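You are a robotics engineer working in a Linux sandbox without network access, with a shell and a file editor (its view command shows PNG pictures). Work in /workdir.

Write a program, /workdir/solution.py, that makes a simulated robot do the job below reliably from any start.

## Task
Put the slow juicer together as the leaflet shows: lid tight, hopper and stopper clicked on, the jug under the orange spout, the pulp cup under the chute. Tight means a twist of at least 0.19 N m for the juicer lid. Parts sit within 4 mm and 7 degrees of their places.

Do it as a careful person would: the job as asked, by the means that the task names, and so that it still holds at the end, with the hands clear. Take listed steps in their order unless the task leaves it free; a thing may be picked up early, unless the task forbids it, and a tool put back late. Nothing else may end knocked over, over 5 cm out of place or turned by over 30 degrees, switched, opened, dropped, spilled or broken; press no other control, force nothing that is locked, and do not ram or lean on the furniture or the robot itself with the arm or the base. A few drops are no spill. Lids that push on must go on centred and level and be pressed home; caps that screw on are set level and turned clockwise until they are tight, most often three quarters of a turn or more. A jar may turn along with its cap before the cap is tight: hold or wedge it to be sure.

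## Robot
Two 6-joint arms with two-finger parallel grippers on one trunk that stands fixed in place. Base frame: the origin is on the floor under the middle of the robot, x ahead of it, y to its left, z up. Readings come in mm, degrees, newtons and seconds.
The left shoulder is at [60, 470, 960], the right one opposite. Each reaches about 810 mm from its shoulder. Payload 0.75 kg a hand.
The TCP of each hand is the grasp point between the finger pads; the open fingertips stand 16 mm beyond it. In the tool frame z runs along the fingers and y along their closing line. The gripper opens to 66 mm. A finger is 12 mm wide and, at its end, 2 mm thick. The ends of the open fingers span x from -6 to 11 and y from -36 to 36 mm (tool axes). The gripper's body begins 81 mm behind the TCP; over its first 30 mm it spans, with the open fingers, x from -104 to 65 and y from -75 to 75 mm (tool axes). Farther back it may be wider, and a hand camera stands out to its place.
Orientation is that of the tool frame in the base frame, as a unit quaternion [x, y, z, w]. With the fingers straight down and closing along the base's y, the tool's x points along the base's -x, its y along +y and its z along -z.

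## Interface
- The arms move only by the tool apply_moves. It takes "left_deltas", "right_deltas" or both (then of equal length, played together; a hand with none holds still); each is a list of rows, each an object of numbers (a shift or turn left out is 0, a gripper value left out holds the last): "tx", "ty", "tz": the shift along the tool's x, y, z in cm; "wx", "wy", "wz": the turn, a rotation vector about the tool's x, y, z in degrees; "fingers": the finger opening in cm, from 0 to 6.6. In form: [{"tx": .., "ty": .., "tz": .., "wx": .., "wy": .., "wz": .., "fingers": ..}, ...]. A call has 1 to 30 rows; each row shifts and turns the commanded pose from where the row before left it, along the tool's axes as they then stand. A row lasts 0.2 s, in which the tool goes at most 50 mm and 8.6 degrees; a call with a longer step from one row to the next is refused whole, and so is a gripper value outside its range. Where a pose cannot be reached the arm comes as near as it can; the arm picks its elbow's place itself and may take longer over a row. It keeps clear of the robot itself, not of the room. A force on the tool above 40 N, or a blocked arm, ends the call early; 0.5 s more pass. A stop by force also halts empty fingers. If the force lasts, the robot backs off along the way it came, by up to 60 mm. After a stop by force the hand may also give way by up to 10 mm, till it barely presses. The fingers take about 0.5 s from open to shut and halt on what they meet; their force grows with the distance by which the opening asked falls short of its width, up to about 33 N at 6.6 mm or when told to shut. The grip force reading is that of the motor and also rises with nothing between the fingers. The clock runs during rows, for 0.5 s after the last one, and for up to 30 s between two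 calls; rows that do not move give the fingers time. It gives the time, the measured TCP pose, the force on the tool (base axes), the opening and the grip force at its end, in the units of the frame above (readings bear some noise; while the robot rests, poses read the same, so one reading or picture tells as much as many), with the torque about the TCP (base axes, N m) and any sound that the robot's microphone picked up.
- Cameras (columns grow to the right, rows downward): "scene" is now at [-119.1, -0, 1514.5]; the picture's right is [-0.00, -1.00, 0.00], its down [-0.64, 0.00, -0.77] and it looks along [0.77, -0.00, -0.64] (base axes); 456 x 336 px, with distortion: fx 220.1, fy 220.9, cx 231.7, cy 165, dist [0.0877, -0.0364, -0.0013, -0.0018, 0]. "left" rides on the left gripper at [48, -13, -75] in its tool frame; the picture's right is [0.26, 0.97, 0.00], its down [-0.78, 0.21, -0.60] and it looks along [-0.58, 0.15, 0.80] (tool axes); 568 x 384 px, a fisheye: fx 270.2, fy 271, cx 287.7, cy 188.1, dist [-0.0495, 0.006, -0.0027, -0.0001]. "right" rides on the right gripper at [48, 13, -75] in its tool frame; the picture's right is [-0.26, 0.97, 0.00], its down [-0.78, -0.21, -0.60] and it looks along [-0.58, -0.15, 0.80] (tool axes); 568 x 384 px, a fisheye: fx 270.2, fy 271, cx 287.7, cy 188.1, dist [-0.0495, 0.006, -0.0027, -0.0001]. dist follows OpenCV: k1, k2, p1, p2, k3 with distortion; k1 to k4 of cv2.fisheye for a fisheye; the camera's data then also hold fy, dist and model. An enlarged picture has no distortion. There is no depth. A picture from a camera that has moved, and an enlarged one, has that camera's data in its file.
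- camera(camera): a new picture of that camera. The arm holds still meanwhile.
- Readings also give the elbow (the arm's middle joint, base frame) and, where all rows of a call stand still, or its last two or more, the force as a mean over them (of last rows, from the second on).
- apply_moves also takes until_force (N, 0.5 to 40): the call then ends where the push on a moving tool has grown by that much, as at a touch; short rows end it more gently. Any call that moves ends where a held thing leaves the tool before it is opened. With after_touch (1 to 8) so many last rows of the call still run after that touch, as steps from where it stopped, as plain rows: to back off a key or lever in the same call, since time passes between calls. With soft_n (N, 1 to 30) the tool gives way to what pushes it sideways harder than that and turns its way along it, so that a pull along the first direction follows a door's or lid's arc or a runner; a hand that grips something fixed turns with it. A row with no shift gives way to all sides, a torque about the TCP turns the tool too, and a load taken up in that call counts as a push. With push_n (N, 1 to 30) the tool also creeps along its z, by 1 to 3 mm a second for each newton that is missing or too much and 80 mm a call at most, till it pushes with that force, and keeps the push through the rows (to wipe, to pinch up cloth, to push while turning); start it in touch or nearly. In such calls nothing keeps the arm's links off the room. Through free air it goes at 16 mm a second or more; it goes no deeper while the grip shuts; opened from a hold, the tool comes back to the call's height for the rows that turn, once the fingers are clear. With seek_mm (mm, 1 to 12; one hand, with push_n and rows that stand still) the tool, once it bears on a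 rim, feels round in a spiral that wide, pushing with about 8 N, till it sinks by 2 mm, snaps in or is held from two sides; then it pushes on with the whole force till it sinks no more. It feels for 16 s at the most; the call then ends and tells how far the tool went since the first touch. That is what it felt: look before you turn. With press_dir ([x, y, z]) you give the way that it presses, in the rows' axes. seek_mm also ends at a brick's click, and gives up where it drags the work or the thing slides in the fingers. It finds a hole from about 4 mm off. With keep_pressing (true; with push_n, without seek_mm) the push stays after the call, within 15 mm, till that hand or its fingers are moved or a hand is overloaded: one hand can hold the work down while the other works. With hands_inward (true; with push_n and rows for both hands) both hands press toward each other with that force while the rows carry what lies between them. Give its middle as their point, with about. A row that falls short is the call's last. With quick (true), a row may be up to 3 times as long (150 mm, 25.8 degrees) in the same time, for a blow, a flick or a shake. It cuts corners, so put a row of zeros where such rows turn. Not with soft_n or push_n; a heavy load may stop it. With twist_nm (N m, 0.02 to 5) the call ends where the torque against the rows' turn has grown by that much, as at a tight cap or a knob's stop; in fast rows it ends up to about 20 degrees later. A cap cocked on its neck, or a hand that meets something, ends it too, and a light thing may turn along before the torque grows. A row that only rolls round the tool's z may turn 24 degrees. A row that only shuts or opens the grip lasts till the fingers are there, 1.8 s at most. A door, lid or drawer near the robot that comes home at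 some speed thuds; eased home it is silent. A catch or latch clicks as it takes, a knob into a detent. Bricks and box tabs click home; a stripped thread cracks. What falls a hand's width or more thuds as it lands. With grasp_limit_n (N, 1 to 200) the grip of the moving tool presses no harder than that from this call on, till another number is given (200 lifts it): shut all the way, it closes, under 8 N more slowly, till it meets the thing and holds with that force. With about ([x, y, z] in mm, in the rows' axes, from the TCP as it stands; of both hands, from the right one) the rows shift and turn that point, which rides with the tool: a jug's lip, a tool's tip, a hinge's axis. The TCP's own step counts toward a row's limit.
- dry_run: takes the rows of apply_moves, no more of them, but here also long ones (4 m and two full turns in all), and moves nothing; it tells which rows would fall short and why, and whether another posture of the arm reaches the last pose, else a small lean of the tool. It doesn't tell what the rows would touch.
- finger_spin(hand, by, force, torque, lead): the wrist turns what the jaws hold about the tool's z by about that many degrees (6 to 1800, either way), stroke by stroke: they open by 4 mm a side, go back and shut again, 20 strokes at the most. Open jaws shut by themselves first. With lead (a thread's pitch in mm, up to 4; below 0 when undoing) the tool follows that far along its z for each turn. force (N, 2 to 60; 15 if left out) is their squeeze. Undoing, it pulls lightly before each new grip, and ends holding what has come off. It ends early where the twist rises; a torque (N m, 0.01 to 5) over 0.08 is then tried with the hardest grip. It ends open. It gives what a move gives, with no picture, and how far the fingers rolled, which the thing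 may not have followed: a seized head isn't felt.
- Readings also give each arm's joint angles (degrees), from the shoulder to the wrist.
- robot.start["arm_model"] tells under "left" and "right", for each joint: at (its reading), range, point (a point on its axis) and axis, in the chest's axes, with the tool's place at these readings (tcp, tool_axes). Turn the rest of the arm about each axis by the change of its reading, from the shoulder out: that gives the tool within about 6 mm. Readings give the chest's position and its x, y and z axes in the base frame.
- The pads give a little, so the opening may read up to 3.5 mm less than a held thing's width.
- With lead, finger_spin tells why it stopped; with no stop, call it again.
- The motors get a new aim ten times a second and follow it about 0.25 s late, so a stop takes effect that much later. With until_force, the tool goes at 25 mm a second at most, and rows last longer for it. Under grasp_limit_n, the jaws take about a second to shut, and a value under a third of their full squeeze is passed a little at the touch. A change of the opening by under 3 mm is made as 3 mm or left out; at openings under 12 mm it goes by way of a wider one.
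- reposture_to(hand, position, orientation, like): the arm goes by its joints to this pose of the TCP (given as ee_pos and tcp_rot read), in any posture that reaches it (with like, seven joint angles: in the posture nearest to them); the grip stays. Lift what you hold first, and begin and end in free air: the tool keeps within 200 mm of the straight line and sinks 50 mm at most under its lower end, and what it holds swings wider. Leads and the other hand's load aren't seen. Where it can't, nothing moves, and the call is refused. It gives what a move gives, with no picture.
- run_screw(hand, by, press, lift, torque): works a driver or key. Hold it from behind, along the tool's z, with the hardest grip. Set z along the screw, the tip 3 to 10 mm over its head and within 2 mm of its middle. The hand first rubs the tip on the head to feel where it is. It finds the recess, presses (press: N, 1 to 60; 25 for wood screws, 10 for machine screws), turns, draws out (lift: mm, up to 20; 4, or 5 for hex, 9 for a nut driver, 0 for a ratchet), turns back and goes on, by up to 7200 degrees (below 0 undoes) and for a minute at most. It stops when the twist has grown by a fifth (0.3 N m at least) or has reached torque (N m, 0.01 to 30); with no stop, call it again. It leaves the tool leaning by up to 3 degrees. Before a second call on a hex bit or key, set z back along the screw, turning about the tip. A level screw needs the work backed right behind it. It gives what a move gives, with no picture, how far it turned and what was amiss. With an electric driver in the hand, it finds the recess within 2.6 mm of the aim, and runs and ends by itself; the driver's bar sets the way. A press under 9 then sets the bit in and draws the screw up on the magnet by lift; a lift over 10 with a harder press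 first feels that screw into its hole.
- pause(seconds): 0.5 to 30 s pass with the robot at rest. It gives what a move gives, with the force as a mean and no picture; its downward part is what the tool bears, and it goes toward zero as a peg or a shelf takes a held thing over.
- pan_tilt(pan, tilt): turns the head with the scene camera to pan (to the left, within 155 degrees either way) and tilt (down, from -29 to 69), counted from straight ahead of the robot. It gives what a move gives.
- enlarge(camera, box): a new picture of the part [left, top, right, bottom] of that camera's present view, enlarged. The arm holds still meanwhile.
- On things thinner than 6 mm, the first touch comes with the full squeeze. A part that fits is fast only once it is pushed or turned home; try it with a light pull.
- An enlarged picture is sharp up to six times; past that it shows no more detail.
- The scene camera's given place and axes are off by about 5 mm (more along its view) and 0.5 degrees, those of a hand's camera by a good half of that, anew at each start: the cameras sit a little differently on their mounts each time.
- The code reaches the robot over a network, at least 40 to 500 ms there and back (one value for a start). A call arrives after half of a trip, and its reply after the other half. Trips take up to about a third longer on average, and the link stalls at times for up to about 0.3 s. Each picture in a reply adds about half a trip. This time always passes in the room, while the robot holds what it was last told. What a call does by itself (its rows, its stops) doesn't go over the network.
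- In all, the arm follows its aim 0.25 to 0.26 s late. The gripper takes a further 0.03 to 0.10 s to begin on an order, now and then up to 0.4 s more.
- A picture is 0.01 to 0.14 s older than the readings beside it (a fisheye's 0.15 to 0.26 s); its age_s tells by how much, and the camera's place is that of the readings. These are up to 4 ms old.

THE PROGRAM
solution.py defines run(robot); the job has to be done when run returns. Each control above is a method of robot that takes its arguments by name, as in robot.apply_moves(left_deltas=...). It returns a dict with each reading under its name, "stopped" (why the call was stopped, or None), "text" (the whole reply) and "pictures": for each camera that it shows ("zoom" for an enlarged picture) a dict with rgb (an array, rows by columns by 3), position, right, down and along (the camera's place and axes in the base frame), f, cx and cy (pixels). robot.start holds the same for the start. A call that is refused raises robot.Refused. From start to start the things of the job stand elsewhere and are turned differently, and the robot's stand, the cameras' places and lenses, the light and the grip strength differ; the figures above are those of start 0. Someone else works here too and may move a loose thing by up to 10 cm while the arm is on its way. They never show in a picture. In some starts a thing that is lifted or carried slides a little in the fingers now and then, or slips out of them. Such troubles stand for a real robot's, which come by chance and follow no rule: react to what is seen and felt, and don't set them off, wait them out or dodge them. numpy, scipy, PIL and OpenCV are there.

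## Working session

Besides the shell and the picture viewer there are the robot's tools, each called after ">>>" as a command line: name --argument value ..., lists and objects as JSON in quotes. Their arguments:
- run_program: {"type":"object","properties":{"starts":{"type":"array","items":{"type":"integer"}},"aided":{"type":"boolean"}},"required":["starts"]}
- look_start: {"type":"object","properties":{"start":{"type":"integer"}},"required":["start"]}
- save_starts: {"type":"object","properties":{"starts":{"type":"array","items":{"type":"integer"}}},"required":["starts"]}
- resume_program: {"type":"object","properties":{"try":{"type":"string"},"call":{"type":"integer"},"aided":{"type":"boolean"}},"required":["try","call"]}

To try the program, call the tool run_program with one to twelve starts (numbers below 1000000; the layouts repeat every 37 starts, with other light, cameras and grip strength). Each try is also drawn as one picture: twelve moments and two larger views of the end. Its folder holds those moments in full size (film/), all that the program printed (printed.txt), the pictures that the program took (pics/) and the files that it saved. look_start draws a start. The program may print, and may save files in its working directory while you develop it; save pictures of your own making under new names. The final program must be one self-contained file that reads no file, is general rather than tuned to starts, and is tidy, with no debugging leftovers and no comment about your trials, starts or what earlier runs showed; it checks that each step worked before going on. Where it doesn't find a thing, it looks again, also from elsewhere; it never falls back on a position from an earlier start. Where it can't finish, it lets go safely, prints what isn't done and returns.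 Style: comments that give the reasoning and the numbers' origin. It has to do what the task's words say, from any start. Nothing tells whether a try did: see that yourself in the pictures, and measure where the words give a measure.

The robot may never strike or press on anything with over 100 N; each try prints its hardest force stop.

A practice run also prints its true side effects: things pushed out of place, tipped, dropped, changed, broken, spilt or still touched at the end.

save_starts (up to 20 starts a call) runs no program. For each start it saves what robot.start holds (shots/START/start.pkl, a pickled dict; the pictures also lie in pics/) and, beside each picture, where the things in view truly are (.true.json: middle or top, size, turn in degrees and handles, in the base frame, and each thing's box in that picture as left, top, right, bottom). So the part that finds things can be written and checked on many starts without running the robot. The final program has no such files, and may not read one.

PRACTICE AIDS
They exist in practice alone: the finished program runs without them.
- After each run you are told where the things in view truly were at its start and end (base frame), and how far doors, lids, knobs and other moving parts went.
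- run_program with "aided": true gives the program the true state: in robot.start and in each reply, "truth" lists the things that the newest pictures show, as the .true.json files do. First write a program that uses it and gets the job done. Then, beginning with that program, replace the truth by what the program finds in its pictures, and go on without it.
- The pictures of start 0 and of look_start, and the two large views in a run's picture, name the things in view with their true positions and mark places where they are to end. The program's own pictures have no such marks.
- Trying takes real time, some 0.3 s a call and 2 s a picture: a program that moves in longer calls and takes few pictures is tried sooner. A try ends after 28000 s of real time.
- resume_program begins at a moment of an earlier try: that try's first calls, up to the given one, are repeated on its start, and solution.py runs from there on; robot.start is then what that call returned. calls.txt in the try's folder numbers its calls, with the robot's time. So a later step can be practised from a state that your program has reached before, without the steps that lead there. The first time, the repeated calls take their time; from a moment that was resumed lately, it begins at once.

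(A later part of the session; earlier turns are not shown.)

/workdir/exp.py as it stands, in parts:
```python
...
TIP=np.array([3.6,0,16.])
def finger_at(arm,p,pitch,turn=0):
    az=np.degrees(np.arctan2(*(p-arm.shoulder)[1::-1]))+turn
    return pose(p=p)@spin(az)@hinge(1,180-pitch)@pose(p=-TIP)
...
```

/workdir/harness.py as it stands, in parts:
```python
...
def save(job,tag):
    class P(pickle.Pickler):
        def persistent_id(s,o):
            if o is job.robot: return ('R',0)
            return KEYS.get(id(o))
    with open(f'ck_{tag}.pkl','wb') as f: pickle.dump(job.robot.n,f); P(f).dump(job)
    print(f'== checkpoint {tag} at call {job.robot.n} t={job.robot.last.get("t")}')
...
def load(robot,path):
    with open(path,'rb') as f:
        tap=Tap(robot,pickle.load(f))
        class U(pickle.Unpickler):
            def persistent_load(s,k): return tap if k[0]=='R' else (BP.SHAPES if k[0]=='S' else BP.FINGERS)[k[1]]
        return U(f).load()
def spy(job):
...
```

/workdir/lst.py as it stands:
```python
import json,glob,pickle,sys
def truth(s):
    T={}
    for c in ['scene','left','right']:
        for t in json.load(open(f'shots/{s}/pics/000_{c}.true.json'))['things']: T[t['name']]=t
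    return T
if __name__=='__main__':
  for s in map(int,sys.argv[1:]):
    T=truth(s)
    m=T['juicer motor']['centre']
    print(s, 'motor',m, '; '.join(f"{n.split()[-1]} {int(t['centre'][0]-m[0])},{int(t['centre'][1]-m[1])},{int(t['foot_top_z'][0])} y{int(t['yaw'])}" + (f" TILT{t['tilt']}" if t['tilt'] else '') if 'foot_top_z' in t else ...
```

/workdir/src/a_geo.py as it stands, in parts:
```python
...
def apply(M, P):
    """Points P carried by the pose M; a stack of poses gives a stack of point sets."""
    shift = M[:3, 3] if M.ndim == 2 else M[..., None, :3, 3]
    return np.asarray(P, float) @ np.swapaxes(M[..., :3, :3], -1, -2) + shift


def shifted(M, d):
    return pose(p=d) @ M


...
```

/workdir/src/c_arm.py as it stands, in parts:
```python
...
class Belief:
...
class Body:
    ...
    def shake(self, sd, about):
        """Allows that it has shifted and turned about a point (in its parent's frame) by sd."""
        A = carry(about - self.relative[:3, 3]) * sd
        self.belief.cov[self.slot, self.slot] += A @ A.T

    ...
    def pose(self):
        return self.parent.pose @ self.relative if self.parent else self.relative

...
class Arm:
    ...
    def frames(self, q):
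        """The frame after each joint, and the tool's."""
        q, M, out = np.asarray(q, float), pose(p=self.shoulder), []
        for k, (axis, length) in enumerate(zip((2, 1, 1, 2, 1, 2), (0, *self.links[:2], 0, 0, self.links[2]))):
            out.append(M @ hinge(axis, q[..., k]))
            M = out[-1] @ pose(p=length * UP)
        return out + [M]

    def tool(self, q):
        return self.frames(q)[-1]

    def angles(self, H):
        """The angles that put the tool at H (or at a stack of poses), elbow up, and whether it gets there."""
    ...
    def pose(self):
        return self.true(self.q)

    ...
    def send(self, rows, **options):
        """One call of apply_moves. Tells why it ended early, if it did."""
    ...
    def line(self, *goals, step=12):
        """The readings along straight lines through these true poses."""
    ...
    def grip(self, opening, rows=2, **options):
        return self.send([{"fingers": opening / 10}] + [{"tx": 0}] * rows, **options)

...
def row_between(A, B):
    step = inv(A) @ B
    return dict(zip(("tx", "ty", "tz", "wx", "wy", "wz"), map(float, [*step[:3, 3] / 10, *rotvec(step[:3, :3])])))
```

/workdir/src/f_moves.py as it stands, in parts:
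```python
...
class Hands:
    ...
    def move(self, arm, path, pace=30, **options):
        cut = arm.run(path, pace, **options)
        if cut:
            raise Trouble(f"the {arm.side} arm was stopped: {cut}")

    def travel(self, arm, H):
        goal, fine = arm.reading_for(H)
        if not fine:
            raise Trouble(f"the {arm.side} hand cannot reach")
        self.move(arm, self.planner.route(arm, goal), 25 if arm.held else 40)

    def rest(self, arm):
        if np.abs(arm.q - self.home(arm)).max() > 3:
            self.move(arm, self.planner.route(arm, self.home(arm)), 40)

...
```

```bash
cd /workdir; python3 lst.py $(seq 0 19); ls runs; ls shots/1 shots/1/pics; cat shots/2/pics/000_scene.true.json | head -c 3000
```

```text
0 motor [421.0, -30.0, 838.0] auger 99,433,745 y-9; board 85,0,745 y-90; bowl 183,-1,757 y-90; cage 183,195,757 y-90; cup 58,262,757 y95; hopper 221,-381,757 y-13; jug 3,-353,757 y-24; lid 169,-227,757 y-166; pusher 9,433,745 y2; sieve 17,-164,757 y168; stopper -15,257,757 y-106; strainer 253,362,757 y53
1 motor [421.0, 120.0, 838.0] auger 65,370,757 y32; board 85,0,745 y-90; bowl 183,-1,757 y-90; cage 183,195,757 y-90; cup -30,330,757 y-90; hopper 148,-378,757 y144; jug -1,-388,757 y-113; lid 183,-215,757 y-90; pusher -19,246,757 y73; sieve 3,-171,757 y87; stopper -45,413,745 y28; strainer 183,335,757 y-90
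2 motor [471.0, -80.0, 838.0] auger 55,222,757 y-90; board 85,0,745 y-90; bowl 183,-1,757 y-90; cage 197,189,757 y-95; cup -78,394,757 y-33; hopper 194,-380,757 y17; jug -70,-378,757 y-47; lid 162,-202,757 y-90; pusher -43,222,757 y-90; sieve -16,-175,757 y-171; stopper 29,422,743 y-4 TILT90; strainer 175,387,757 y71
3 motor [371.0, 20.0, 838.0] auger 55,222,757 y-90; board 85,0,745 y-90; bowl 183,-1,757 y-90; cage 183,195,757 y-90; cup -34,372,757 y170; hopper 199,-379,757 y-3; jug -5,-424,736 y-62 TILT17; lid 159,-210,757 y-99; pusher -43,222,757 y-90; sieve -42,-195,757 y-13; stopper 189,289,757 y102; strainer 195,380,757 y11
4 motor [471.0, -30.0, 838.0] auger 49,432,745 y-85; board 85,0,745 y-90; bowl 183,-1,757 y-90; cage 183,195,757 y-90; cup -106,339,741 y70 TILT18; hopper 101,-361,757 y-149; jug -23,-331,757 y0; lid 183,-215,757 y-90; pusher -46,243,757 y141; sieve 8,-211,757 y-11; stopper 51,233,757 y-112; strainer 250,395,737 y-117 TILT14
5 motor [471.0, 70.0, 838.0] auger 72,235,757 y-178; board 85,0,745 y-90; bowl 183,-1,757 y-90; cage 183,195,757 y-90; cup 67,339,757 y167; hopper 131,-442,745 y130; jug -16,-371,757 y125; lid 183,-215,757 y-90; pusher -55,333,757 y-87; sieve -70,-171,757 y-133; stopper -46,412,745 y-159; strainer 205,375,757 y35
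6 motor [371.0, 120.0, 838.0] auger 61,260,757 y82; bowl 183,-1,757 y-90; cage 183,195,757 y-90; cup -53,263,757 y129; hopper 155,-383,757 y52; jug 10,-373,757 y30; lid 183,-215,757 y-90; pusher -37,425,745 y-26; sieve -43,-165,757 y47; stopper 87,386,757 y-174; strainer 239,361,757 y-19; {'name': 'green towel', 'centre': [711.0, -418.0, 766.0], 'corners': [[610.0, -401.0, 767.0], [698.0, -523.0, 754.0], [810.0, -460.0, 759.0], [749.0, -342.0, 747.0]], 'top_z': 811.0, 'own_corners': [[751.0, -507.0, 746.0], [676.0, -505.0, 749.0], [621.0, -476.0, 748.0], [749.0, -342.0, 747.0]], 'lies_open': 0.21, 'box': [314, 167, 416, 262]}
7 motor [421.0, 70.0, 838.0] auger -57,230,757 y-109; board 85,0,745 y-90; bowl 183,-1,757 y-90; cage 183,195,757 y-90; cup 50,234,757 y-98; hopper 187,-379,757 y15; jug -1,-377,757 y-25; lid 183,-215,757 y-90; pusher -10,470,733 y-33 TILT82; sieve -78,-175,757 y-44; stopper 60,396,757 y-111; strainer 196,417,735 y-152 TILT16
8 motor [421.0, 20.0, 838.0] auger 55,222,757 y-90; board 85,0,745 y-90; bowl 183,-1,757 y-90; cage 160,186,757 y85; cup 68,337,757 y24; hopper 128,-422,739 y5 TILT15; jug -26,-330,757 y-179; lid 183,-215,757 y-90; pusher -42,238,757 y-93; sieve 35,-218,757 y-90; stopper -19,407,745 y83; strainer 226,412,734 y-42 TILT16
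9 motor [371.0, 20.0, 838.0] auger 55,222,757 y-90; board 85,0,745 y-90; bowl 183,-1,757 y-90; cage 183,195,757 y-90; cup -78,386,757 y-156; hopper 146,-398,757 y-55; jug -14,-344,757 y-38; lid 151,-223,757 y-99; pusher -50,266,757 y-141; sieve -47,-180,757 y128; stopper 17,314,757 y46; strainer 270,345,734 y-28 TILT17
10 motor [471.0, 70.0, 838.0] auger 55,222,757 y-90; board 85,0,745 y-90; bowl 183,-1,757 y-90; cage 183,195,757 y-90; cup -57,382,757 y92; hopper 203,-358,757 y-34; jug 25,-372,757 y-71; lid 183,-215,757 y-90; pusher -44,293,757 y-8; sieve -46,-233,757 y-69; stopper 116,319,757 y-84; strainer 148,419,739 y86 TILT15
11 motor [421.0, 20.0, 838.0] auger 55,222,757 y-90; board 85,0,745 y-90; bowl 183,-1,757 y-90; cage 183,195,757 y-90; cup -9,380,757 y171; hopper 204,-376,757 y-106; jug -39,-421,742 y-104 TILT14; lid 183,-215,757 y-90; pusher 97,423,745 y-179; sieve 6,-185,757 y16; stopper -41,275,757 y28; strainer 273,375,736 y70 TILT14
12 motor [371.0, 120.0, 838.0] auger 55,222,757 y-90; board 85,0,745 y-90; bowl 183,-1,757 y-90; cage 183,195,757 y-90; cup -47,425,740 y38 TILT15; hopper 223,-378,757 y-88; jug 12,-363,757 y-12; lid 149,-203,757 y89; pusher -44,236,757 y79; sieve -6,-195,757 y36; stopper 41,356,757 y-179; strainer 244,391,737 y-53 TILT16; {'name': 'green towel', 'centre': [711.0, -418.0, 766.0], 'corners': [[610.0, -401.0, 767.0], [698.0, -523.0, 754.0], [810.0, -460.0, 759.0], [749.0, -342.0, 747.0]], 'top_z': 811.0, 'own_corners': [[751.0, -507.0, 746.0], [676.0, -505.0, 749.0], [621.0, -476.0, 748.0], [749.0, -342.0, 747.0]], 'lies_open': 0.21, 'box': [293, 185, 400, 278]}
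13 motor [421.0, -30.0, 838.0] auger -36,430,742 y-108 TILT14; board 85,0,745 y-90; bowl 183,-1,757 y-90; cage 183,195,757 y-90; cup -64,260,757 y87; hopper 158,-433,737 y33 TILT12; jug -67,-359,757 y-92; lid 183,-215,757 y-90; pusher 146,372,757 y-179; sieve 2,-233,757 y176; stopper 157,432,745 y-133; strainer 275,342,737 y162 TILT14
14 motor [421.0, 70.0, 838.0] auger 77,286,757 y177; board 85,0,745 y-90; bowl 183,-1,757 y-90; cage 183,195,757 y-90; cup -57,342,757 y66; hopper 110,-430,739 y14 TILT13; jug -69,-319,757 y-75; lid 157,-225,757 y67; pusher -30,240,757 y-133; sieve -25,-166,757 y-131; stopper 50,371,757 y-59; strainer 214,336,757 y99
15 motor [371.0, 70.0, 838.0] auger 81,225,757 y-176; board 85,0,745 y-90; bowl 183,-1,757 y-90; cage 183,195,757 y-90; cup -12,383,757 y41; hopper 138,-415,733 y146 TILT19; jug -69,-380,757 y1; lid 183,-215,757 y-90; pusher -43,222,757 y-90; sieve -76,-171,757 y-103; stopper -18,297,757 y34; strainer 199,367,757 y99
16 motor [421.0, -30.0, 838.0] auger 55,222,757 y-90; board 85,0,745 y-90; bowl 183,-1,757 y-90; cage 183,195,757 y-90; cup -69,342,757 y-122; hopper 225,-342,757 y3; jug -13,-365,757 y89; lid 183,-215,757 y-90; pusher -44,233,757 y98; sieve -40,-165,757 y-68; stopper 94,413,745 y22; strainer 272,358,739 y-176 TILT16
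17 motor [421.0, -30.0, 838.0] auger 71,282,757 y156; bowl 183,-1,757 y-90; cage 183,195,757 y-90; cup -67,419,739 y119 TILT21; hopper 200,-373,757 y-169; jug -16,-379,757 y132; lid 183,-215,757 y-90; pusher -33,244,757 y128; sieve -81,-160,757 y162; stopper 144,420,745 y85; strainer 183,335,757 y-90
18 motor [371.0, 20.0, 838.0] auger 55,222,757 y-90; board 85,0,745 y-90; bowl 183,-1,757 y-90; cage 183,195,757 y-90; cup -43,376,757 y17; hopper 215,-371,757 y-149; jug -63,-342,757 y-56; lid 183,-215,757 y-90; pusher -77,237,757 y104; sieve -22,-208,757 y89; stopper 86,301,757 y17; strainer 179,435,739 y-69 TILT11
19 motor [371.0, -30.0, 838.0] auger 55,222,757 y-90; board 85,0,745 y-90; bowl 183,-1,757 y-90; cage 183,195,757 y-90; cup 32,434,743 y-106 TILT12; hopper 158,-429,740 y82 TILT13; jug -23,-331,757 y0; lid 183,-215,757 y-90; pusher -60,242,757 y124; sieve 47,-199,757 y-121; stopper 271,301,738 y-153 TILT63; strainer 164,331,757 y95
001_start0
003_start1
004_start1
005_start1
006_start0
007_start0
007_start1
008_start0
008_start1
009_start1
010_start1
011_start1
012_start1
013_start1
014_start1
015_start1
016_start1
017_start1
018_start1
shots/1:
pics
start.pkl

shots/1/pics:
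000_left.json
000_left.png
000_left.true.json
000_right.json
000_right.png
000_right.true.json
000_scene.json
000_scene.png
000_scene.true.json
{"time_s": 0.0, "things": [{"name": "juice jug", "centre": [401.0, -458.0, 803.0], "size": [80.0, 112.0, 92.0], "yaw": -47.0, "tilt": 0, "foot_top_z": [757.0, 849.0], "box": [292, 167, 318, 191]}, {"name": "froth sieve", "centre": [455.0, -255.0, 772.0], "size": [85.0, 85.0, 30.0], "yaw": -171.0, "tilt": 0, "foot_top_z": [757.0, 787.0], "box": [251, 173, 269, 188]}, {"name": "pulp cup", "centre": [393.0, 314.0, 807.0], "size": [72.0, 72.0, 100.0], "yaw": -33.0, "tilt": 0, "foot_top_z": [757.0, 857.0], "box": [119, 191, 146, 218]}, {"name": "juicer bowl", "centre": [654.0, -81.0, 796.0], "size": [220.0, 120.0, 78.0], "yaw": -90.0, "tilt": 0, "foot_top_z": [757.0, 835.0], "box": [200, 144, 240, 165]}, {"name": "wiper cage", "centre": [668.0, 109.0, 788.0], "size": [110.0, 110.0, 62.0], "yaw": -95.0, "tilt": 0, "foot_top_z": [757.0, 819.0], "box": [177, 148, 196, 170]}, {"name": "juicer strainer", "centre": [646.0, 307.0, 791.0], "size": [110.0, 110.0, 68.0], "yaw": 71.0, "tilt": 0, "foot_top_z": [757.0, 825.0], "box": [135, 156, 155, 173]}, {"name": "juicer auger", "centre": [526.0, 142.0, 794.0], "size": [64.0, 64.0, 75.0], "yaw": -90.0, "tilt": 0, "foot_top_z": [757.0, 832.0], "box": [172, 172, 185, 187]}, {"name": "juicer pusher", "centre": [428.0, 142.0, 807.0], "size": [54.0, 54.0, 101.0], "yaw": -90.0, "tilt": 0, "foot_top_z": [757.0, 858.0], "box": [170, 183, 183, 202]}, {"name": "spout stopper", "centre": [500.0, 342.0, 757.0], "size": [24.0, 24.0, 28.0], "yaw": -4.0, "tilt": 90, "foot_top_z": [743.0, 771.0]}, {"name": "juicer lid", "centre": [633.0, -282.0, 794.0], "size": [130.0, 130.0, 74.0], "yaw": -90.0, "tilt": 0, "foot_top_z":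 [757.0, 831.0], "box": [247, 146, 267, 167]}, {"name": "juicer hopper", "centre": [665.0, -460.0, 782.0], "size": [94.0, 94.0, 50.0], "yaw": 17.0, "tilt": 0, "foot_top_z": [757.0, 807.0], "box": [279, 141, 294, 155]}, {"name": "juicer motor", "centre": [471.0, -80.0, 838.0], "size": [136.0, 136.0, 162.0], "yaw": -90.0, "tilt": 0, "foot_top_z": [757.0, 919.0], "box": [210, 159, 238, 196]}, {"name": "long bamboo board", "centre": [556.0, -80.0, 751.0], "size": [800.0, 340.0, 12.0], "yaw": -90.0, "tilt": 0, "foot_top_z": [745.0, 757.0], "box": [140, 146, 308, 213]}]}
```

View /workdir/start0/pics/000_scene.png

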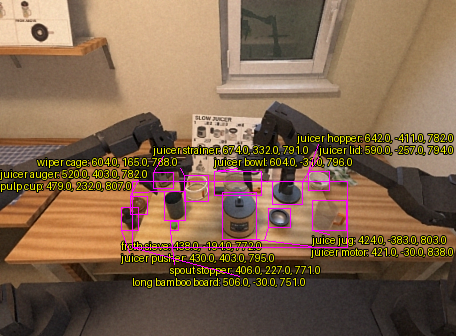

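```bash
cd /workdir; ls pics tmp | head -120; ls runs/018_start1 | head -80
```

```text
pics:

tmp:
a.png
b.png
ba0.pkl
ba1.pkl
ba2.pkl
c.png
d.png
grip.py
plan.py
r1.png
r10.png
r100.png
r101.png
r102.png
r104.png
r106.png
r108.png
r11.png
r110.png
r112.png
r114.png
r116.png
r118.png
r12.png
r120.png
r122.png
r124.png
r126.png
r128.png
r13.png
r130.png
r132.png
r134.png
r136.png
r138.png
r140.png
r142.png
r144.png
r146.png
r148.png
r15.png
r150.png
r152.png
r154.png
r156.png
r17.png
r19.png
r2.png
r21.png
r23.png
r25.png
r27.png
r29.png
r3.png
r31.png
r33.png
r35.png
r37.png
r39.png
r4.png
r41.png
r43.png
r45.png
r47.png
r49.png
r5.png
r51.png
r53.png
r55.png
r57.png
r59.png
r6.png
r61.png
r63.png
r65.png
r67.png
r69.png
r7.png
r71.png
r73.png
r75.png
r77.png
r79.png
r8.png
r81.png
r82.png
r83.png
r84.png
r85.png
r86.png
r87.png
r88.png
r89.png
r9.png
r90.png
r91.png
r92.png
r93.png
r94.png
r95.png
r96.png
r97.png
r98.png
r99.png
replay.py
ripple.py
top.npy
top.png
calls.txt
ck_around.pkl
ck_s0.pkl
ck_s1.pkl
ck_s2.pkl
ck_s3.pkl
film
film.png
look0366.pkl
look0370.pkl
look0392.pkl
look0414.pkl
look0434.pkl
look0454.pkl
pics
printed.txt
runs.txt
sends.txt
solution.py
v0366.jpg
v0370.jpg
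v0392.jpg
v0414.jpg
v0434.jpg
v0454.jpg
```

```bash
cd /workdir; rm -f tmp/r[0-9]*.png; ls runs/001_start0/pics runs/003_start1/pics | head -60; ls runs/018_start1/film; cut -c1-260 runs/018_start1/printed.txt | head -40; df -h . | tail -1
```

```text
runs/001_start0/pics:
000_left.json
000_left.png
000_right.json
000_right.png
000_scene.json
000_scene.png
001_zoom.json
001_zoom.png
002_zoom.json
002_zoom.png
003_zoom.json
003_zoom.png
004_zoom.json
004_zoom.png
005_zoom.json
005_zoom.png

runs/003_start1/pics:
000_left.json
000_left.png
000_right.json
000_right.png
000_scene.json
000_scene.png
00_411s.png
01_434s.png
02_460s.png
03_486s.png
04_516s.png
05_547s.png
06_579s.png
07_615s.png
08_651s.png
09_687s.png
10_723s.png
11_740s.png
3.1826189327425576 150 [[-0.66 -0.71  0.24 -1.09]
 [-0.66  0.71  0.24 -1.09]
 [-0.34  0.   -0.94 60.08]
 [ 0.    0.    0.    1.  ]]
lid: est-true [-0.9 -1.   1.1] lean 0.1/0 yaw -15.8/-15 foot 954.1/953.0 sup 0.78
lid: est-true [-0.8 -0.9  1. ] lean 0.0/0 yaw -15.8/-15 foot 954.0/953.0 sup 0.76
[ 0.17 -0.68  1.74 -0.99  0.96 -0.27]
== checkpoint around at call 374 t=531.2
shut gap 49.8 grip 9.7 F [-3.4  3.5 -1. ] q [-52.2  41.1  47.6  24.   92.8 -78.9]
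   377 30 [ 1.22 -0.97  2.04 -0.28 -0.09 -0.23] [ 12.4 -14.7   1.9] [0.21 0.05 0.17] Tz 0.20 lid [420.0, 121.0, 990.0] tilt 0 yaw -45 z [953.0, 1027.0] | bowl [420.0, 114.0, 921.0] tilt 0 yaw -1 z [882.0, 960.0] | motor [421.0, 120.0, 838.0] tilt 0 yaw 0 z [75
   379 60 [ 1.33 -1.41  2.78 -0.31 -0.08 -0.15] [ 10.5 -12.2   1.2] [0.3  0.11 0.08] Tz 0.09 lid [420.0, 121.0, 989.0] tilt 0 yaw -75 z [952.0, 1027.0] | bowl [420.0, 115.0, 921.0] tilt 0 yaw -1 z [882.0, 961.0] | motor [421.0, 120.0, 838.0] tilt 0 yaw 0 z [75
   381 90 [ 1.25 -3.11  1.99 -0.61 -0.58 -0.21] [-8.7  7.5 -1.2] [-0.09 -0.38  0.07] Tz 0.09 lid [420.0, 122.0, 989.0] tilt 1 yaw -105 z [950.0, 1028.0] | bowl [421.0, 115.0, 922.0] tilt 1 yaw -3 z [881.0, 964.0] | motor [421.0, 120.0, 838.0] tilt 0 yaw 0 z [7
   383 120 [ 0.78 -3.42  2.64 -0.57 -0.27 -0.34] [-10.8   8.7  -2.6] [-0.06 -0.35  0.13] Tz 0.18 lid [421.0, 122.0, 988.0] tilt 1 yaw -135 z [949.0, 1027.0] | bowl [421.0, 115.0, 922.0] tilt 1 yaw -3 z [881.0, 964.0] | motor [421.0, 120.0, 838.0] tilt 0 yaw 0 
   385 150 [ 0.59 -2.28  3.73 -0.65 -0.32 -0.51] [-12.9   8.7  -2.8] [-0.06 -0.38  0.15] Tz 0.20 lid [420.0, 121.0, 987.0] tilt 1 yaw -164 z [949.0, 1025.0] | bowl [421.0, 114.0, 922.0] tilt 1 yaw -3 z [881.0, 963.0] | motor [421.0, 120.0, 838.0] tilt 0 yaw 0 
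lid: est-true [ 0.2 -1.   5. ] lean 0.0/0 yaw -15.8/-164 foot 954.0/949.0 sup 0.43
== checkpoint s0 at call 396 t=582.0
shut gap 49.0 grip 10.0 F [ 2.2 -2.   7.1] q [-51.3  41.1  46.9  21.6  92.7 -77.2]
   399 30 [ 0.29 -0.29 -0.54  0.45  0.1  -0.42] [  9.9 -12.3   3.8] [0.19 0.1  0.27] Tz 0.29 lid [421.0, 120.0, 986.0] tilt 0 yaw 168 z [949.0, 1023.0] | bowl [421.0, 114.0, 921.0] tilt 0 yaw -3 z [882.0, 960.0] | motor [421.0, 120.0, 838.0] tilt 0 yaw 0 z [75
   401 60 [ 0.63 -0.29  0.89  0.28  0.15 -0.18] [ 11.4 -11.7   1.5] [0.27 0.05 0.15] Tz 0.16 lid [421.0, 120.0, 985.0] tilt 0 yaw 138 z [948.0, 1022.0] | bowl [421.0, 114.0, 921.0] tilt 0 yaw -3 z [882.0, 960.0] | motor [421.0, 120.0, 838.0] tilt 0 yaw 0 z [75
   403 90 [ 0.64 -1.01  1.25 -0.14 -0.23 -0.64] [-8.2  6.8  0.6] [-0.11 -0.29  0.09] Tz 0.10 lid [421.0, 121.0, 984.0] tilt 0 yaw 109 z [947.0, 1022.0] | bowl [421.0, 114.0, 921.0] tilt 0 yaw -3 z [882.0, 961.0] | motor [421.0, 120.0, 838.0] tilt 0 yaw 0 z [75
   405 120 [ 0.29 -1.63  2.1  -0.14 -0.08 -0.57] [-8.   5.6 -0.7] [-0.04 -0.33  0.12] Tz 0.14 lid [421.0, 121.0, 984.0] tilt 1 yaw 79 z [946.0, 1021.0] | bowl [421.0, 114.0, 922.0] tilt 1 yaw -3 z [881.0, 962.0] | motor [421.0, 120.0, 838.0] tilt 0 yaw 0 z [75
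   407 150 [-1.04 -2.18  1.3  -0.59 -0.15 -1.22] [-12.8   9.1  -1.2] [-0.16 -0.23  0.25] Tz 0.31 lid [421.0, 120.0, 983.0] tilt 0 yaw 68 z [946.0, 1020.0] | bowl [421.0, 114.0, 921.0] tilt 0 yaw -3 z [882.0, 960.0] | motor [421.0, 120.0, 838.0] tilt 0 yaw 0 z 
lid: est-true [ 0.2 -1.   8. ] lean 0.0/0 yaw -15.8/68 foot 954.0/946.0 sup 0.35
== checkpoint s1 at call 416 t=630.6
shut gap 49.6 grip 9.7 F [ 2.5 -5.9  3.6] q [-51.1  41.2  47.   20.9  92.8 -76.5]
   419 30 [ 0.27 -0.34  0.73  0.45 -0.08 -0.94] [  8.5 -10.6   2.7] [0.27 0.12 0.39] Tz 0.41 lid [421.0, 120.0, 983.0] tilt 0 yaw 68 z [946.0, 1020.0] | bowl [421.0, 114.0, 921.0] tilt 0 yaw -3 z [882.0, 960.0] | motor [421.0, 120.0, 838.0] tilt 0 yaw 0 z [757
   421 60 [ 1.   -0.61  1.49  0.11 -0.14 -0.62] [ 4.  -6.1  0.6] [-0.06 -0.19  0.16] Tz 0.17 lid [421.0, 120.0, 983.0] tilt 0 yaw 68 z [946.0, 1020.0] | bowl [421.0, 114.0, 921.0] tilt 0 yaw -3 z [882.0, 960.0] | motor [421.0, 120.0, 838.0] tilt 0 yaw 0 z [757
   423 90 [ 1.05 -2.22  0.64 -0.15 -0.45 -1.63] [-11.9  10.    0.4] [-0.13 -0.27  0.32] Tz 0.34 lid [421.0, 120.0, 983.0] tilt 0 yaw 68 z [946.0, 1020.0] | bowl [421.0, 114.0, 921.0] tilt 0 yaw -3 z [882.0, 960.0] | motor [421.0, 120.0, 838.0] tilt 0 yaw 0 z [
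   425 120 [-0.3  -5.55  0.67 -0.6  -0.83 -1.91] [-6.7  6.3  0.6] [ 0.13 -0.02  0.49] Tz 0.54 lid [421.0, 120.0, 983.0] tilt 0 yaw 67 z [946.0, 1020.0] | bowl [421.0, 114.0, 921.0] tilt 0 yaw -3 z [882.0, 960.0] | motor [421.0, 120.0, 838.0] tilt 0 yaw 0 z [75
   427 150 [-5.08 -8.73  0.65 -0.89 -0.12 -2.25] [-3.8  7.7  0.7] [ 0.09 -0.01  0.29] Tz 0.37 lid [421.0, 119.0, 983.0] tilt 1 yaw 67 z [946.0, 1021.0] | bowl [421.0, 113.0, 922.0] tilt 1 yaw -3 z [881.0, 962.0] | motor [421.0, 120.0, 838.0] tilt 0 yaw 0 z [75
lid: est-true [ 0.2 -1.   8. ] lean 0.0/0 yaw -15.8/68 foot 954.0/946.0 sup 0.35
== checkpoint s2 at call 436 t=679.6
shut gap 49.6 grip 9.5 F [-9.9 10.5  0.2] q [-51.2  41.5  46.6  21.   93.1 -76.5]
   439 30 [ 0.31 -0.35  0.65  0.42  0.02 -1.08] [ 10.4 -13.6   3.6] [0.31 0.11 0.38] Tz 0.40 lid [421.0, 120.0, 983.0] tilt 0 yaw 67 z [946.0, 1020.0] | bowl [421.0, 114.0, 921.0] tilt 0 yaw -3 z [882.0, 960.0] | motor [421.0, 120.0, 838.0] tilt 0 yaw 0 z [757
   441 60 [ 1.75 -1.22  1.72 -0.08 -0.08 -0.57] [ 8.8 -9.8  3.4] [0.23 0.18 0.22] Tz 0.23 lid [421.0, 120.0, 983.0] tilt 0 yaw 67 z [946.0, 1020.0] | bowl [421.0, 114.0, 921.0] tilt 0 yaw -3 z [882.0, 960.0] | motor [421.0, 120.0, 838.0] tilt 0 yaw 0 z [757.0,
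   443 90 [ 1.01 -2.65  1.06  0.02 -0.36 -1.52] [-8.3  6.1 -0.7] [-0.04 -0.33  0.43] Tz 0.45 lid [421.0, 120.0, 983.0] tilt 0 yaw 67 z [946.0, 1020.0] | bowl [421.0, 114.0, 921.0] tilt 0 yaw -3 z [882.0, 960.0] | motor [421.0, 120.0, 838.0] tilt 0 yaw 0 z [757
   445 120 [-1.73 -4.82  0.11 -0.64 -0.21 -1.71] [-10.8   9.3  -0.2] [-0.02 -0.33  0.41] Tz 0.49 lid [423.0, 119.0, 984.0] tilt 1 yaw 66 z [945.0, 1022.0] | bowl [422.0, 114.0, 922.0] tilt 1 yaw -5 z [881.0, 963.0] | motor [422.0, 121.0, 838.0] tilt 0 yaw -2 z
   447 150 [ -9.11 -12.95  -0.16  -1.12   0.59  -2.29] [-9.7 15.9 -0.6] [-0.16 -0.25  0.23] Tz 0.52 lid [422.0, 118.0, 984.0] tilt 1 yaw 66 z [945.0, 1023.0] | bowl [422.0, 113.0, 922.0] tilt 1 yaw -4 z [880.0, 964.0] | motor [422.0, 121.0, 838.0] tilt 0 yaw -
lid: est-true [-0.8 -2.   7.9] lean 0.0/0 yaw -15.8/66 foot 953.9/946.0 sup 0.36
== checkpoint s3 at call 454 t=722.6
/dev/vda        252G  3.1G   79G   4% /
```

View /workdir/runs/001_start0/pics/001_zoom.png

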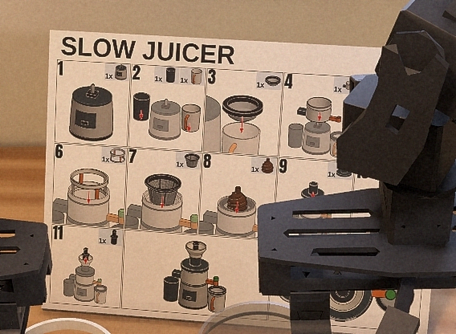

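View /workdir/runs/018_start1/v0414.jpg

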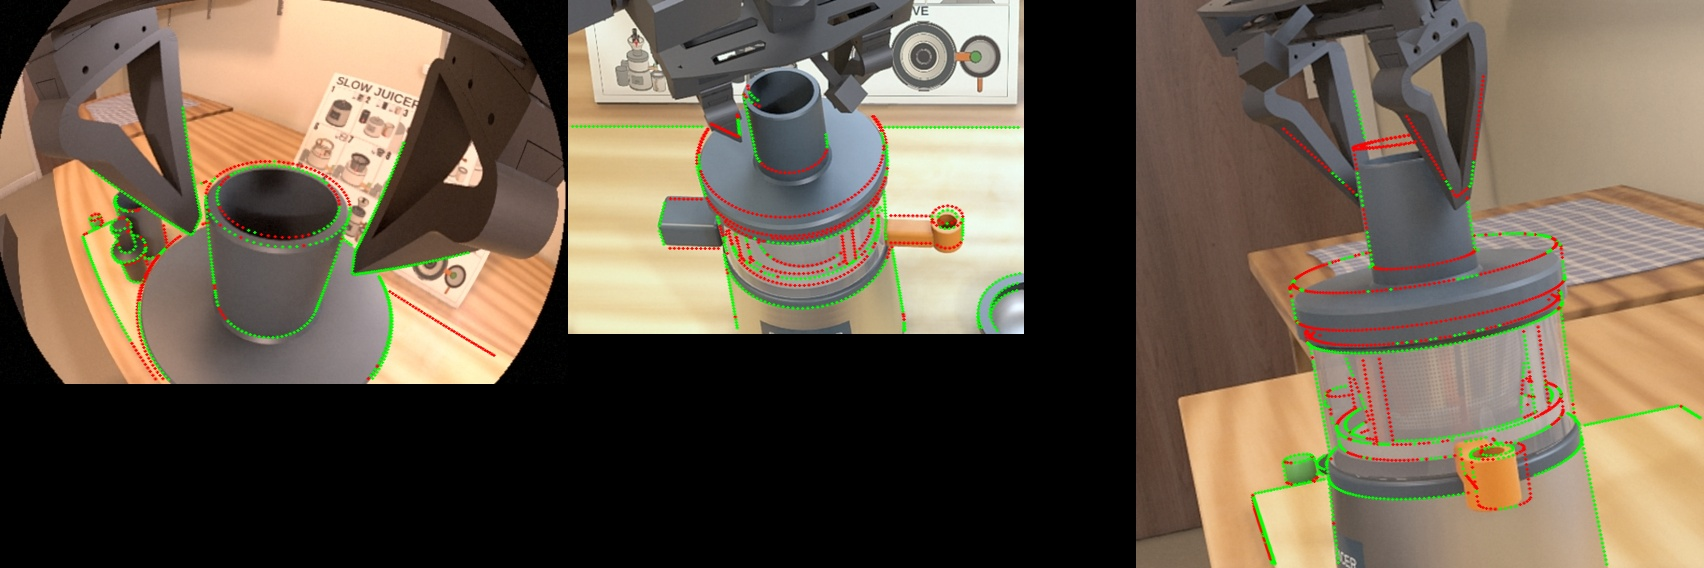

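```bash
cd /workdir; cat > tmp/fitk.py <<'E'
import sys; sys.path.insert(0,'/workdir')
from src.f_moves import *
import pickle,glob
np.set_printoptions(precision=3,suppress=True,linewidth=200)
class R: pass
r=R(); r.start=pickle.load(open('shots/1/start.pkl','rb'))
B=Belief(); A={1:Arm(r,'left',B),0:Arm(r,'right',B)}
print(A[1].links, A[1].shoulder)
D=np.vstack([np.loadtxt(f) for f in glob.glob('runs/01[5-8]*/sends.txt')])
for side in (1,0):
    d=D[D[:,1]==side]; a=A[side]
    T=[];E=[]
    for row in d:
        aim,q,F,M=row[4:10],row[10:16],row[16:19],row[19:22]
        fr=np.array(a.frames(q)); ax=fr[np.arange(6),:3,[2,1,1,2,1,2]]; p=fr[6,:3,3]
        tau=np.einsum('ij,ij->i',ax,np.cross(p-fr[:6,:3,3],F)/1000+M)
        T.append(tau);E.append(q-aim)
    T=np.array(T);E=np.array(E); print(side,len(T))
    for j in range(6):
        k=np.polyfit(E[:,j],T[:,j],1); res=T[:,j]-np.polyval(k,E[:,j])
        print(j,'Nm/deg',k,'res',res.std().round(3),'sdT',T[:,j].std().round(3),'range E',E[:,j].min(),E[:,j].max())
E
OMP_NUM_THREADS=1 python3 tmp/fitk.py
```

```text
[305.808 300.038 199.707] [ 60.  470.  960.2]
1 64
0 Nm/deg [0.022 0.077] res 0.863 sdT 0.877 range E -0.527000000000001 50.597
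1 Nm/deg [-0.044 -0.092] res 1.075 sdT 1.086 range E -11.935000000000002 2.533999999999999
2 Nm/deg [-0.107  0.523] res 2.852 sdT 2.916 range E -1.1219999999999999 20.738
3 Nm/deg [0.007 0.04 ] res 0.312 sdT 0.316 range E -33.101 1.2080000000000002
4 Nm/deg [0.066 0.49 ] res 2.143 sdT 2.182 range E -23.185999999999993 7.075000000000003
5 Nm/deg [ 0.001 -0.068] res 0.104 sdT 0.106 range E -1.774000000000001 138.409
0 214
0 Nm/deg [ 0.032 -0.098] res 0.557 sdT 0.562 range E -32.043 0.20400000000000063
1 Nm/deg [0.394 0.162] res 0.916 sdT 0.974 range E -7.842 2.860999999999997
2 Nm/deg [-0.103 -0.108] res 1.654 sdT 1.657 range E -1.1229999999999976 12.528000000000006
3 Nm/deg [0.012 0.014] res 0.293 sdT 0.295 range E -0.972999999999999 32.925999999999995
4 Nm/deg [-0.134 -0.158] res 1.111 sdT 1.121 range E -0.29399999999999693 14.320999999999998
5 Nm/deg [-0.    -0.003] res 0.037 sdT 0.037 range E -119.83399999999999 0.66
```

```bash
cd /workdir; cat >> tmp/fitk.py <<'E'
print('robust')
for side in (1,0):
    d=D[D[:,1]==side]; a=A[side]; d=d[np.abs(d[:,4:10]-d[:,10:16]).max(1)<4]; d=d[np.abs(d[:,4:10]-d[:,10:16]).max(1)>0]
    T=[];E=[]
    for row in d:
        aim,q,F,M=row[4:10],row[10:16],row[16:19],row[19:22]
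        fr=np.array(a.frames(q)); ax=fr[np.arange(6),:3,[2,1,1,2,1,2]]; p=fr[6,:3,3]
        tau=np.einsum('ij,ij->i',ax,np.cross(p-fr[:6,:3,3],F)/1000+M)
        T.append(tau);E.append(q-aim)
    T=np.array(T);E=np.array(E); print(side,len(T))
    for j in range(6):
        w=np.ones(len(T))
        for _ in range(8):
            k=np.polyfit(E[:,j],T[:,j],1,w=w); res=T[:,j]-np.polyval(k,E[:,j]); w=1/(1+(res/(2*np.median(abs(res))))**2)
        print(j,'Nm/deg',k,'res',np.median(abs(res)).round(3),'sdT',T[:,j].std().round(3),'range E',E[:,j].min().round(2),E[:,j].max().round(2))
E
OMP_NUM_THREADS=1 python3 tmp/fitk.py | sed -n '/robust/,$p'
```

```text
robust
1 52
0 Nm/deg [2.537 0.03 ] res 0.437 sdT 0.879 range E -0.53 1.63
1 Nm/deg [ 0.037 -0.101] res 0.591 sdT 1.083 range E -0.39 2.53
2 Nm/deg [3.157 1.887] res 1.884 sdT 2.757 range E -1.12 0.5
3 Nm/deg [0.463 0.045] res 0.153 sdT 0.326 range E -1.1 1.21
4 Nm/deg [-0.928  1.926] res 1.361 sdT 2.101 range E -0.22 1.41
5 Nm/deg [ 0.128 -0.033] res 0.03 sdT 0.113 range E -1.77 1.25
0 212
0 Nm/deg [1.352 0.222] res 0.354 sdT 0.561 range E -0.87 0.2
1 Nm/deg [0.814 0.061] res 0.241 sdT 0.979 range E -0.88 2.86
2 Nm/deg [ 5.4   -1.091] res 0.698 sdT 1.641 range E -1.12 0.8
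3 Nm/deg [0.21  0.065] res 0.139 sdT 0.295 range E -0.97 0.51
4 Nm/deg [ 1.649 -0.361] res 0.61 sdT 1.107 range E -0.29 1.04
5 Nm/deg [-0.042 -0.014] res 0.025 sdT 0.037 range E -1.36 0.66
```

```bash
cd /workdir; cat > solution.py <<'E'
import sys; sys.path.insert(0,'/workdir')
from exp import *
def run(robot):
    J=load(robot,'/workdir/runs/018_start1/ck_s1.pkl'); spy(J)
    L,R=J.arms
    lid=J.things['lid']; lid.put(shifted(lid.pose,-8*UP),[1,1,1,.3,.3,0]); J.things['bowl'].shake([.3,.3,.1,.1,.1,3],np.zeros(3)+J.things['bowl'].pose[:3,3])
    J.move(L,L.line(shifted(L.pose,50*UP)),15); J.rest(L)
    save(J,'lid')
    R.grip(0)
    for p,pitch,turn in (((600,-90,757),40,0),((560,-130,757),30,60)):
        H=finger_at(R,np.array(p,float),pitch,turn)
        J.travel(R,shifted(H,40*UP)); J.move(R,R.line(shifted(H,6*UP)),8)
        A=R.tool(R.aim)
        for k in list(range(1,12))+list(range(10,-1,-2)):
            B=shifted(A,-2.5*k*UP); row=row_between(R.tool(R.aim),B); R.aim=R.angles(B)[0]
            R.send([row,{'tx':0},{'tx':0},{'tx':0}])
            fr=np.array(R.frames(R.q)); ax=fr[np.arange(6),:3,[2,1,1,2,1,2]]; F=R.force; M=np.array(R.reply['right_torque'])
            tau=np.einsum('ij,ij->i',ax,np.cross(fr[6,:3,3]-fr[:6,:3,3],F)/1000+M)
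            print(k,apply(R.pose,TIP),'E',R.q-R.aim,'tau',tau,'F',F)
            if F[2]>30: break
        J.move(R,R.line(shifted(H,40*UP)),10)
E
```

```text
(no output)
```

>>> resume_program --try "018_start1" --call 416 --aided true

```text
start 1: the program ran to its end; ended at 714 s after 44 calls; force stops 0; side effects: none; picture: runs/019_start1/film.png
truly, at the start (base frame, mm): juice jug middle [420.0, -268.0, 803.0], turned -113.0 degrees; froth sieve middle [424.0, -51.0, 772.0], turned 87.0 degrees; pulp cup middle [391.0, 450.0, 807.0], turned -90.0 degrees; juicer bowl middle [604.0, 119.0, 796.0], turned -90.0 degrees; wiper cage middle [604.0, 315.0, 788.0], turned -90.0 degrees; juicer strainer middle [604.0, 455.0, 791.0], turned -90.0 degrees; juicer auger middle [486.0, 490.0, 794.0], turned 32.0 degrees; juicer pusher middle [402.0, 366.0, 807.0], turned 73.0 degrees; spout stopper middle [376.0, 533.0, 759.0], turned 28.0 degrees; juicer lid middle [604.0, -95.0, 794.0], turned -90.0 degrees; juicer hopper middle [569.0, -258.0, 782.0], turned 144.0 degrees; juicer motor middle [421.0, 120.0, 838.0], turned -90.0 degrees; long bamboo board middle [506.0, 120.0, 751.0], turned -90.0 degrees
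truly, at the end (base frame, mm): juice jug middle [420.0, -268.0, 803.0], turned -113.0 degrees; froth sieve middle [424.0, -51.0, 772.0], turned 87.0 degrees; pulp cup middle [445.0, 413.0, 807.0], turned -100.0 degrees; juicer bowl middle [421.0, 114.0, 921.0], turned -93.0 degrees; wiper cage middle [421.0, 121.0, 921.0], turned -94.0 degrees; juicer strainer middle [420.0, 120.0, 924.0], turned -148.0 degrees; juicer pusher middle [402.0, 366.0, 807.0], turned 73.0 degrees; spout stopper middle [376.0, 533.0, 759.0], turned 28.0 degrees; juicer lid middle [421.0, 120.0, 983.0], turned -22.0 degrees; juicer hopper middle [569.0, -258.0, 782.0], turned 144.0 degrees; long bamboo board middle [506.0, 120.0, 751.0], turned -90.0 degrees; juicer motor middle [421.0, 120.0, 838.0], turned -90.0 degrees; green towel middle [761.0, -418.0, 766.0], its own corners [[801.0, -507.0, 746.0], [726.0, -505.0, 749.0], [671.0, -476.0, 748.0], [799.0, -342.0, 747.0]], 21% lying open; juicer leaflet middle [812.0, 160.0, 878.0], turned -90.0 degrees
  -5.82 -0.03 -2.71  0.02] F [9.5 6.3 4.7]
2 [605.22 -82.84 760.49] E [ 0.15  0.24 -1.57  0.26 -0.63 -0.17] tau [-0.32 -3.93 -4.84 -0.03 -2.37  0.01] F [9.5 6.2 2.2]
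0 [603.98 -83.89 760.66] E [ 0.13  0.64 -1.53  0.4  -0.64 -0.37] tau [ 0.16 -3.87 -5.77  0.03 -2.84  0.04] F [12.8  9.6  0.9]
1 [ 560.77 -130.18  761.76] E [ 0.02 -0.22 -0.93  0.38  0.56 -0.27] tau [-0.81 -2.5  -2.09  0.21 -0.64 -0.03] F [4.4 1.  3.3]
2 [ 560.2  -130.39  759.49] E [ 0.01 -0.21 -1.02  0.32  0.85 -0.07] tau [ 0.59 -2.05  0.7   0.07  1.73 -0.03] F [-7.  -3.9  6.4]
3 [ 560.95 -129.73  759.19] E [ 0.01 -0.39 -1.07  0.39  0.87 -0.05] tau [ 0.07 -3.37 -0.01  0.14  1.69 -0.01] F [-6.4 -4.6  8.7]
4 [ 562.12 -128.77  759.32] E [-0.04 -0.59 -1.05  0.79  0.74 -0.22] tau [-0.33 -5.14 -2.42  0.52  0.33 -0.01] F [ 0.  -1.1  9.4]
5 [ 562.46 -128.57  759.3 ] E [-0.01 -0.91 -0.93  0.69  0.74 -0.09] tau [-0.04 -4.49 -0.05  0.15  2.11 -0.  ] F [-8.6 -6.3 11.4]
6 [ 562.34 -128.53  759.22] E [-0.05 -1.17 -0.86  0.74  0.96  0.04] tau [ 0.13 -5.35  0.6   0.16  3.05  0.01] F [-13.3  -9.1  14.5]
7 [ 563.61 -127.64  759.03] E [-0.06 -1.3  -0.99  0.89  0.93  0.  ] tau [ 0.25 -6.61 -1.44  0.64  1.89  0.06] F [-7.6 -5.  14.6]
8 [ 564.09 -127.32  758.95] E [-0.09 -1.39 -1.29  0.87  1.36  0.1 ] tau [ 0.66 -6.65  0.46  0.34  3.54  0.01] F [-16.1  -9.9  17.5]
9 [ 564.84 -126.75  758.85] E [-0.09 -1.63 -1.24  0.96  1.3   0.25] tau [ 0.81 -7.86 -0.58  0.68  3.16  0.06] F [-14.6  -8.5  18.9]
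10 [ 565.48 -126.08  759.05] E [-0.09 -1.91 -1.17  1.06  1.27  0.32] tau [ 0.64 -8.74 -0.23  0.52  3.92 -0.01] F [-17.5 -11.1  21.7]
11 [ 566.21 -125.66  758.85] E [-0.09 -2.07 -1.31  1.03  1.44  0.46] tau [ 0.9  -9.03 -0.71  0.8   3.66  0.08] F [-16.4  -9.7  21.7]
10 [ 566.41 -125.56  758.85] E [-0.09 -1.71 -1.5   1.1   1.3   0.34] tau [ -0.62 -10.32  -3.72   1.02   1.41   0.06] F [-5.8 -5.5 20.2]
8 [ 566.41 -125.56  758.95] E [-0.09 -1.13 -1.65  1.27  0.94  0.05] tau [ 0.04 -8.52 -3.35  1.11  0.81  0.1 ] F [-4.7 -3.  16. ]
6 [ 566.44 -125.59  759.03] E [-0.05 -0.65 -1.64  1.35  0.39 -0.06] tau [-0.54 -7.38 -4.35  1.12 -0.68  0.06] F [ 2.1  0.5 11.5]
4 [ 566.31 -125.72  759.22] E [-0.04 -0.06 -1.84  1.42  0.15 -0.24] tau [-0.67 -5.77 -4.79  1.05 -1.79  0.01] F [7.4 3.8 6.8]
2 [ 565.17 -126.55  759.19] E [ 0.02  0.34 -1.75  1.19 -0.1  -0.24] tau [-0.42 -4.62 -4.66  1.   -2.28  0.03] F [8.8 5.5 4. ]
0 [ 563.85 -127.65  759.2 ] E [-0.02  0.85 -1.81  1.13 -0.04 -0.32] tau [-1.57 -4.82 -6.24  1.03 -3.69  0.05] F [15.7  7.9  2.1]
```

```bash
cd /workdir; cut -c1-200 runs/019_start1/printed.txt | head -22
```

```text
== checkpoint lid at call 419 t=641.1
1 [599.29 -86.88 760.4 ] E [ 0.17 -0.39 -0.47  0.34  0.37 -0.3 ] tau [-0.23 -2.06  0.11  0.04  0.47  0.05] F [-4.2 -3.4  5.2]
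2 [599.82 -86.52 760.41] E [ 0.15 -0.62 -0.45  0.6   0.4  -0.47] tau [-0.01 -2.33  0.67  0.03  0.81  0.02] F [-7.1 -5.1  6.6]
3 [600.44 -86.16 760.32] E [ 0.2  -0.85 -0.42 -0.02  0.38  0.24] tau [-0.27 -2.67  0.35  0.07  0.64  0.08] F [-6.5 -5.1  6.9]
4 [601.34 -85.67 760.34] E [ 0.21 -1.03 -0.47 -0.32  0.39  0.49] tau [ 0.56 -3.75  1.15  0.05  1.14  0.01] F [-12.7  -8.1  10.4]
5 [602.35 -85.1  760.26] E [ 0.19 -1.22 -0.44 -0.28  0.16  0.4 ] tau [-0.51 -5.49  0.08  0.03  0.77  0.06] F [-11.5  -9.2  13. ]
6 [602.96 -84.23 760.07] E [ 0.19 -1.37 -0.55  0.12  0.24  0.  ] tau [ 0.14 -5.03  0.56 -0.04  0.96 -0.04] F [-12.9  -9.1  12.6]
7 [604.36 -83.55 760.19] E [ 0.16 -1.51 -0.65  0.26  0.1  -0.19] tau [-0.78 -5.98 -0.97  0.    0.29  0.06] F [-8.4 -7.4 12.8]
8 [605.27 -82.78 760.31] E [ 0.2  -1.68 -0.79 -0.2   0.21  0.26] tau [ 0.4  -8.09 -1.18  0.04  0.34  0.02] F [-13.4  -8.9  17.3]
9 [606.64 -82.03 760.24] E [ 0.14 -1.81 -0.81  0.36 -0.1  -0.26] tau [-0.37 -8.28 -2.27  0.03 -0.2   0.06] F [-9.  -7.1 16.3]
10 [607.2  -81.65 760.25] E [ 0.12 -2.07 -0.69  0.67 -0.25 -0.59] tau [-0.11 -8.79 -1.73  0.05  0.05  0.06] F [-12.6  -9.2  18.1]
11 [607.65 -81.17 760.16] E [ 0.15 -2.29 -0.72  0.42 -0.09 -0.34] tau [-0.12 -9.7  -1.93  0.07  0.07  0.08] F [-13.8 -10.1  20. ]
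10 [607.86 -80.97 760.16] E [ 0.15 -1.91 -0.94  0.34 -0.25 -0.26] tau [ 0.19 -9.84 -3.98 -0.05 -1.01 -0.04] F [-6.5 -4.4 17.5]
8 [607.76 -80.98 760.26] E [ 0.16 -1.29 -1.11  0.17 -0.7  -0.08] tau [ 0.69 -8.82 -4.6   0.02 -1.68  0.  ] F [-3.  -0.9 13.9]
6 [607.51 -80.87 760.46] E [ 0.17 -0.68 -1.34  0.24 -0.98 -0.13] tau [ 0.07 -6.46 -5.4   0.02 -2.43  0.04] F [5.6 4.2 7.2]
4 [606.95 -81.54 760.64] E [ 0.17 -0.17 -1.47 -0.01 -1.09  0.14] tau [-0.31 -5.6  -5.82 -0.03 -2.71  0.02] F [9.5 6.3 4.7]
2 [605.22 -82.84 760.49] E [ 0.15  0.24 -1.57  0.26 -0.63 -0.17] tau [-0.32 -3.93 -4.84 -0.03 -2.37  0.01] F [9.5 6.2 2.2]
0 [603.98 -83.89 760.66] E [ 0.13  0.64 -1.53  0.4  -0.64 -0.37] tau [ 0.16 -3.87 -5.77  0.03 -2.84  0.04] F [12.8  9.6  0.9]
1 [ 560.77 -130.18  761.76] E [ 0.02 -0.22 -0.93  0.38  0.56 -0.27] tau [-0.81 -2.5  -2.09  0.21 -0.64 -0.03] F [4.4 1.  3.3]
2 [ 560.2  -130.39  759.49] E [ 0.01 -0.21 -1.02  0.32  0.85 -0.07] tau [ 0.59 -2.05  0.7   0.07  1.73 -0.03] F [-7.  -3.9  6.4]
3 [ 560.95 -129.73  759.19] E [ 0.01 -0.39 -1.07  0.39  0.87 -0.05] tau [ 0.07 -3.37 -0.01  0.14  1.69 -0.01] F [-6.4 -4.6  8.7]
4 [ 562.12 -128.77  759.32] E [-0.04 -0.59 -1.05  0.79  0.74 -0.22] tau [-0.33 -5.14 -2.42  0.52  0.33 -0.01] F [ 0.  -1.1  9.4]
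```

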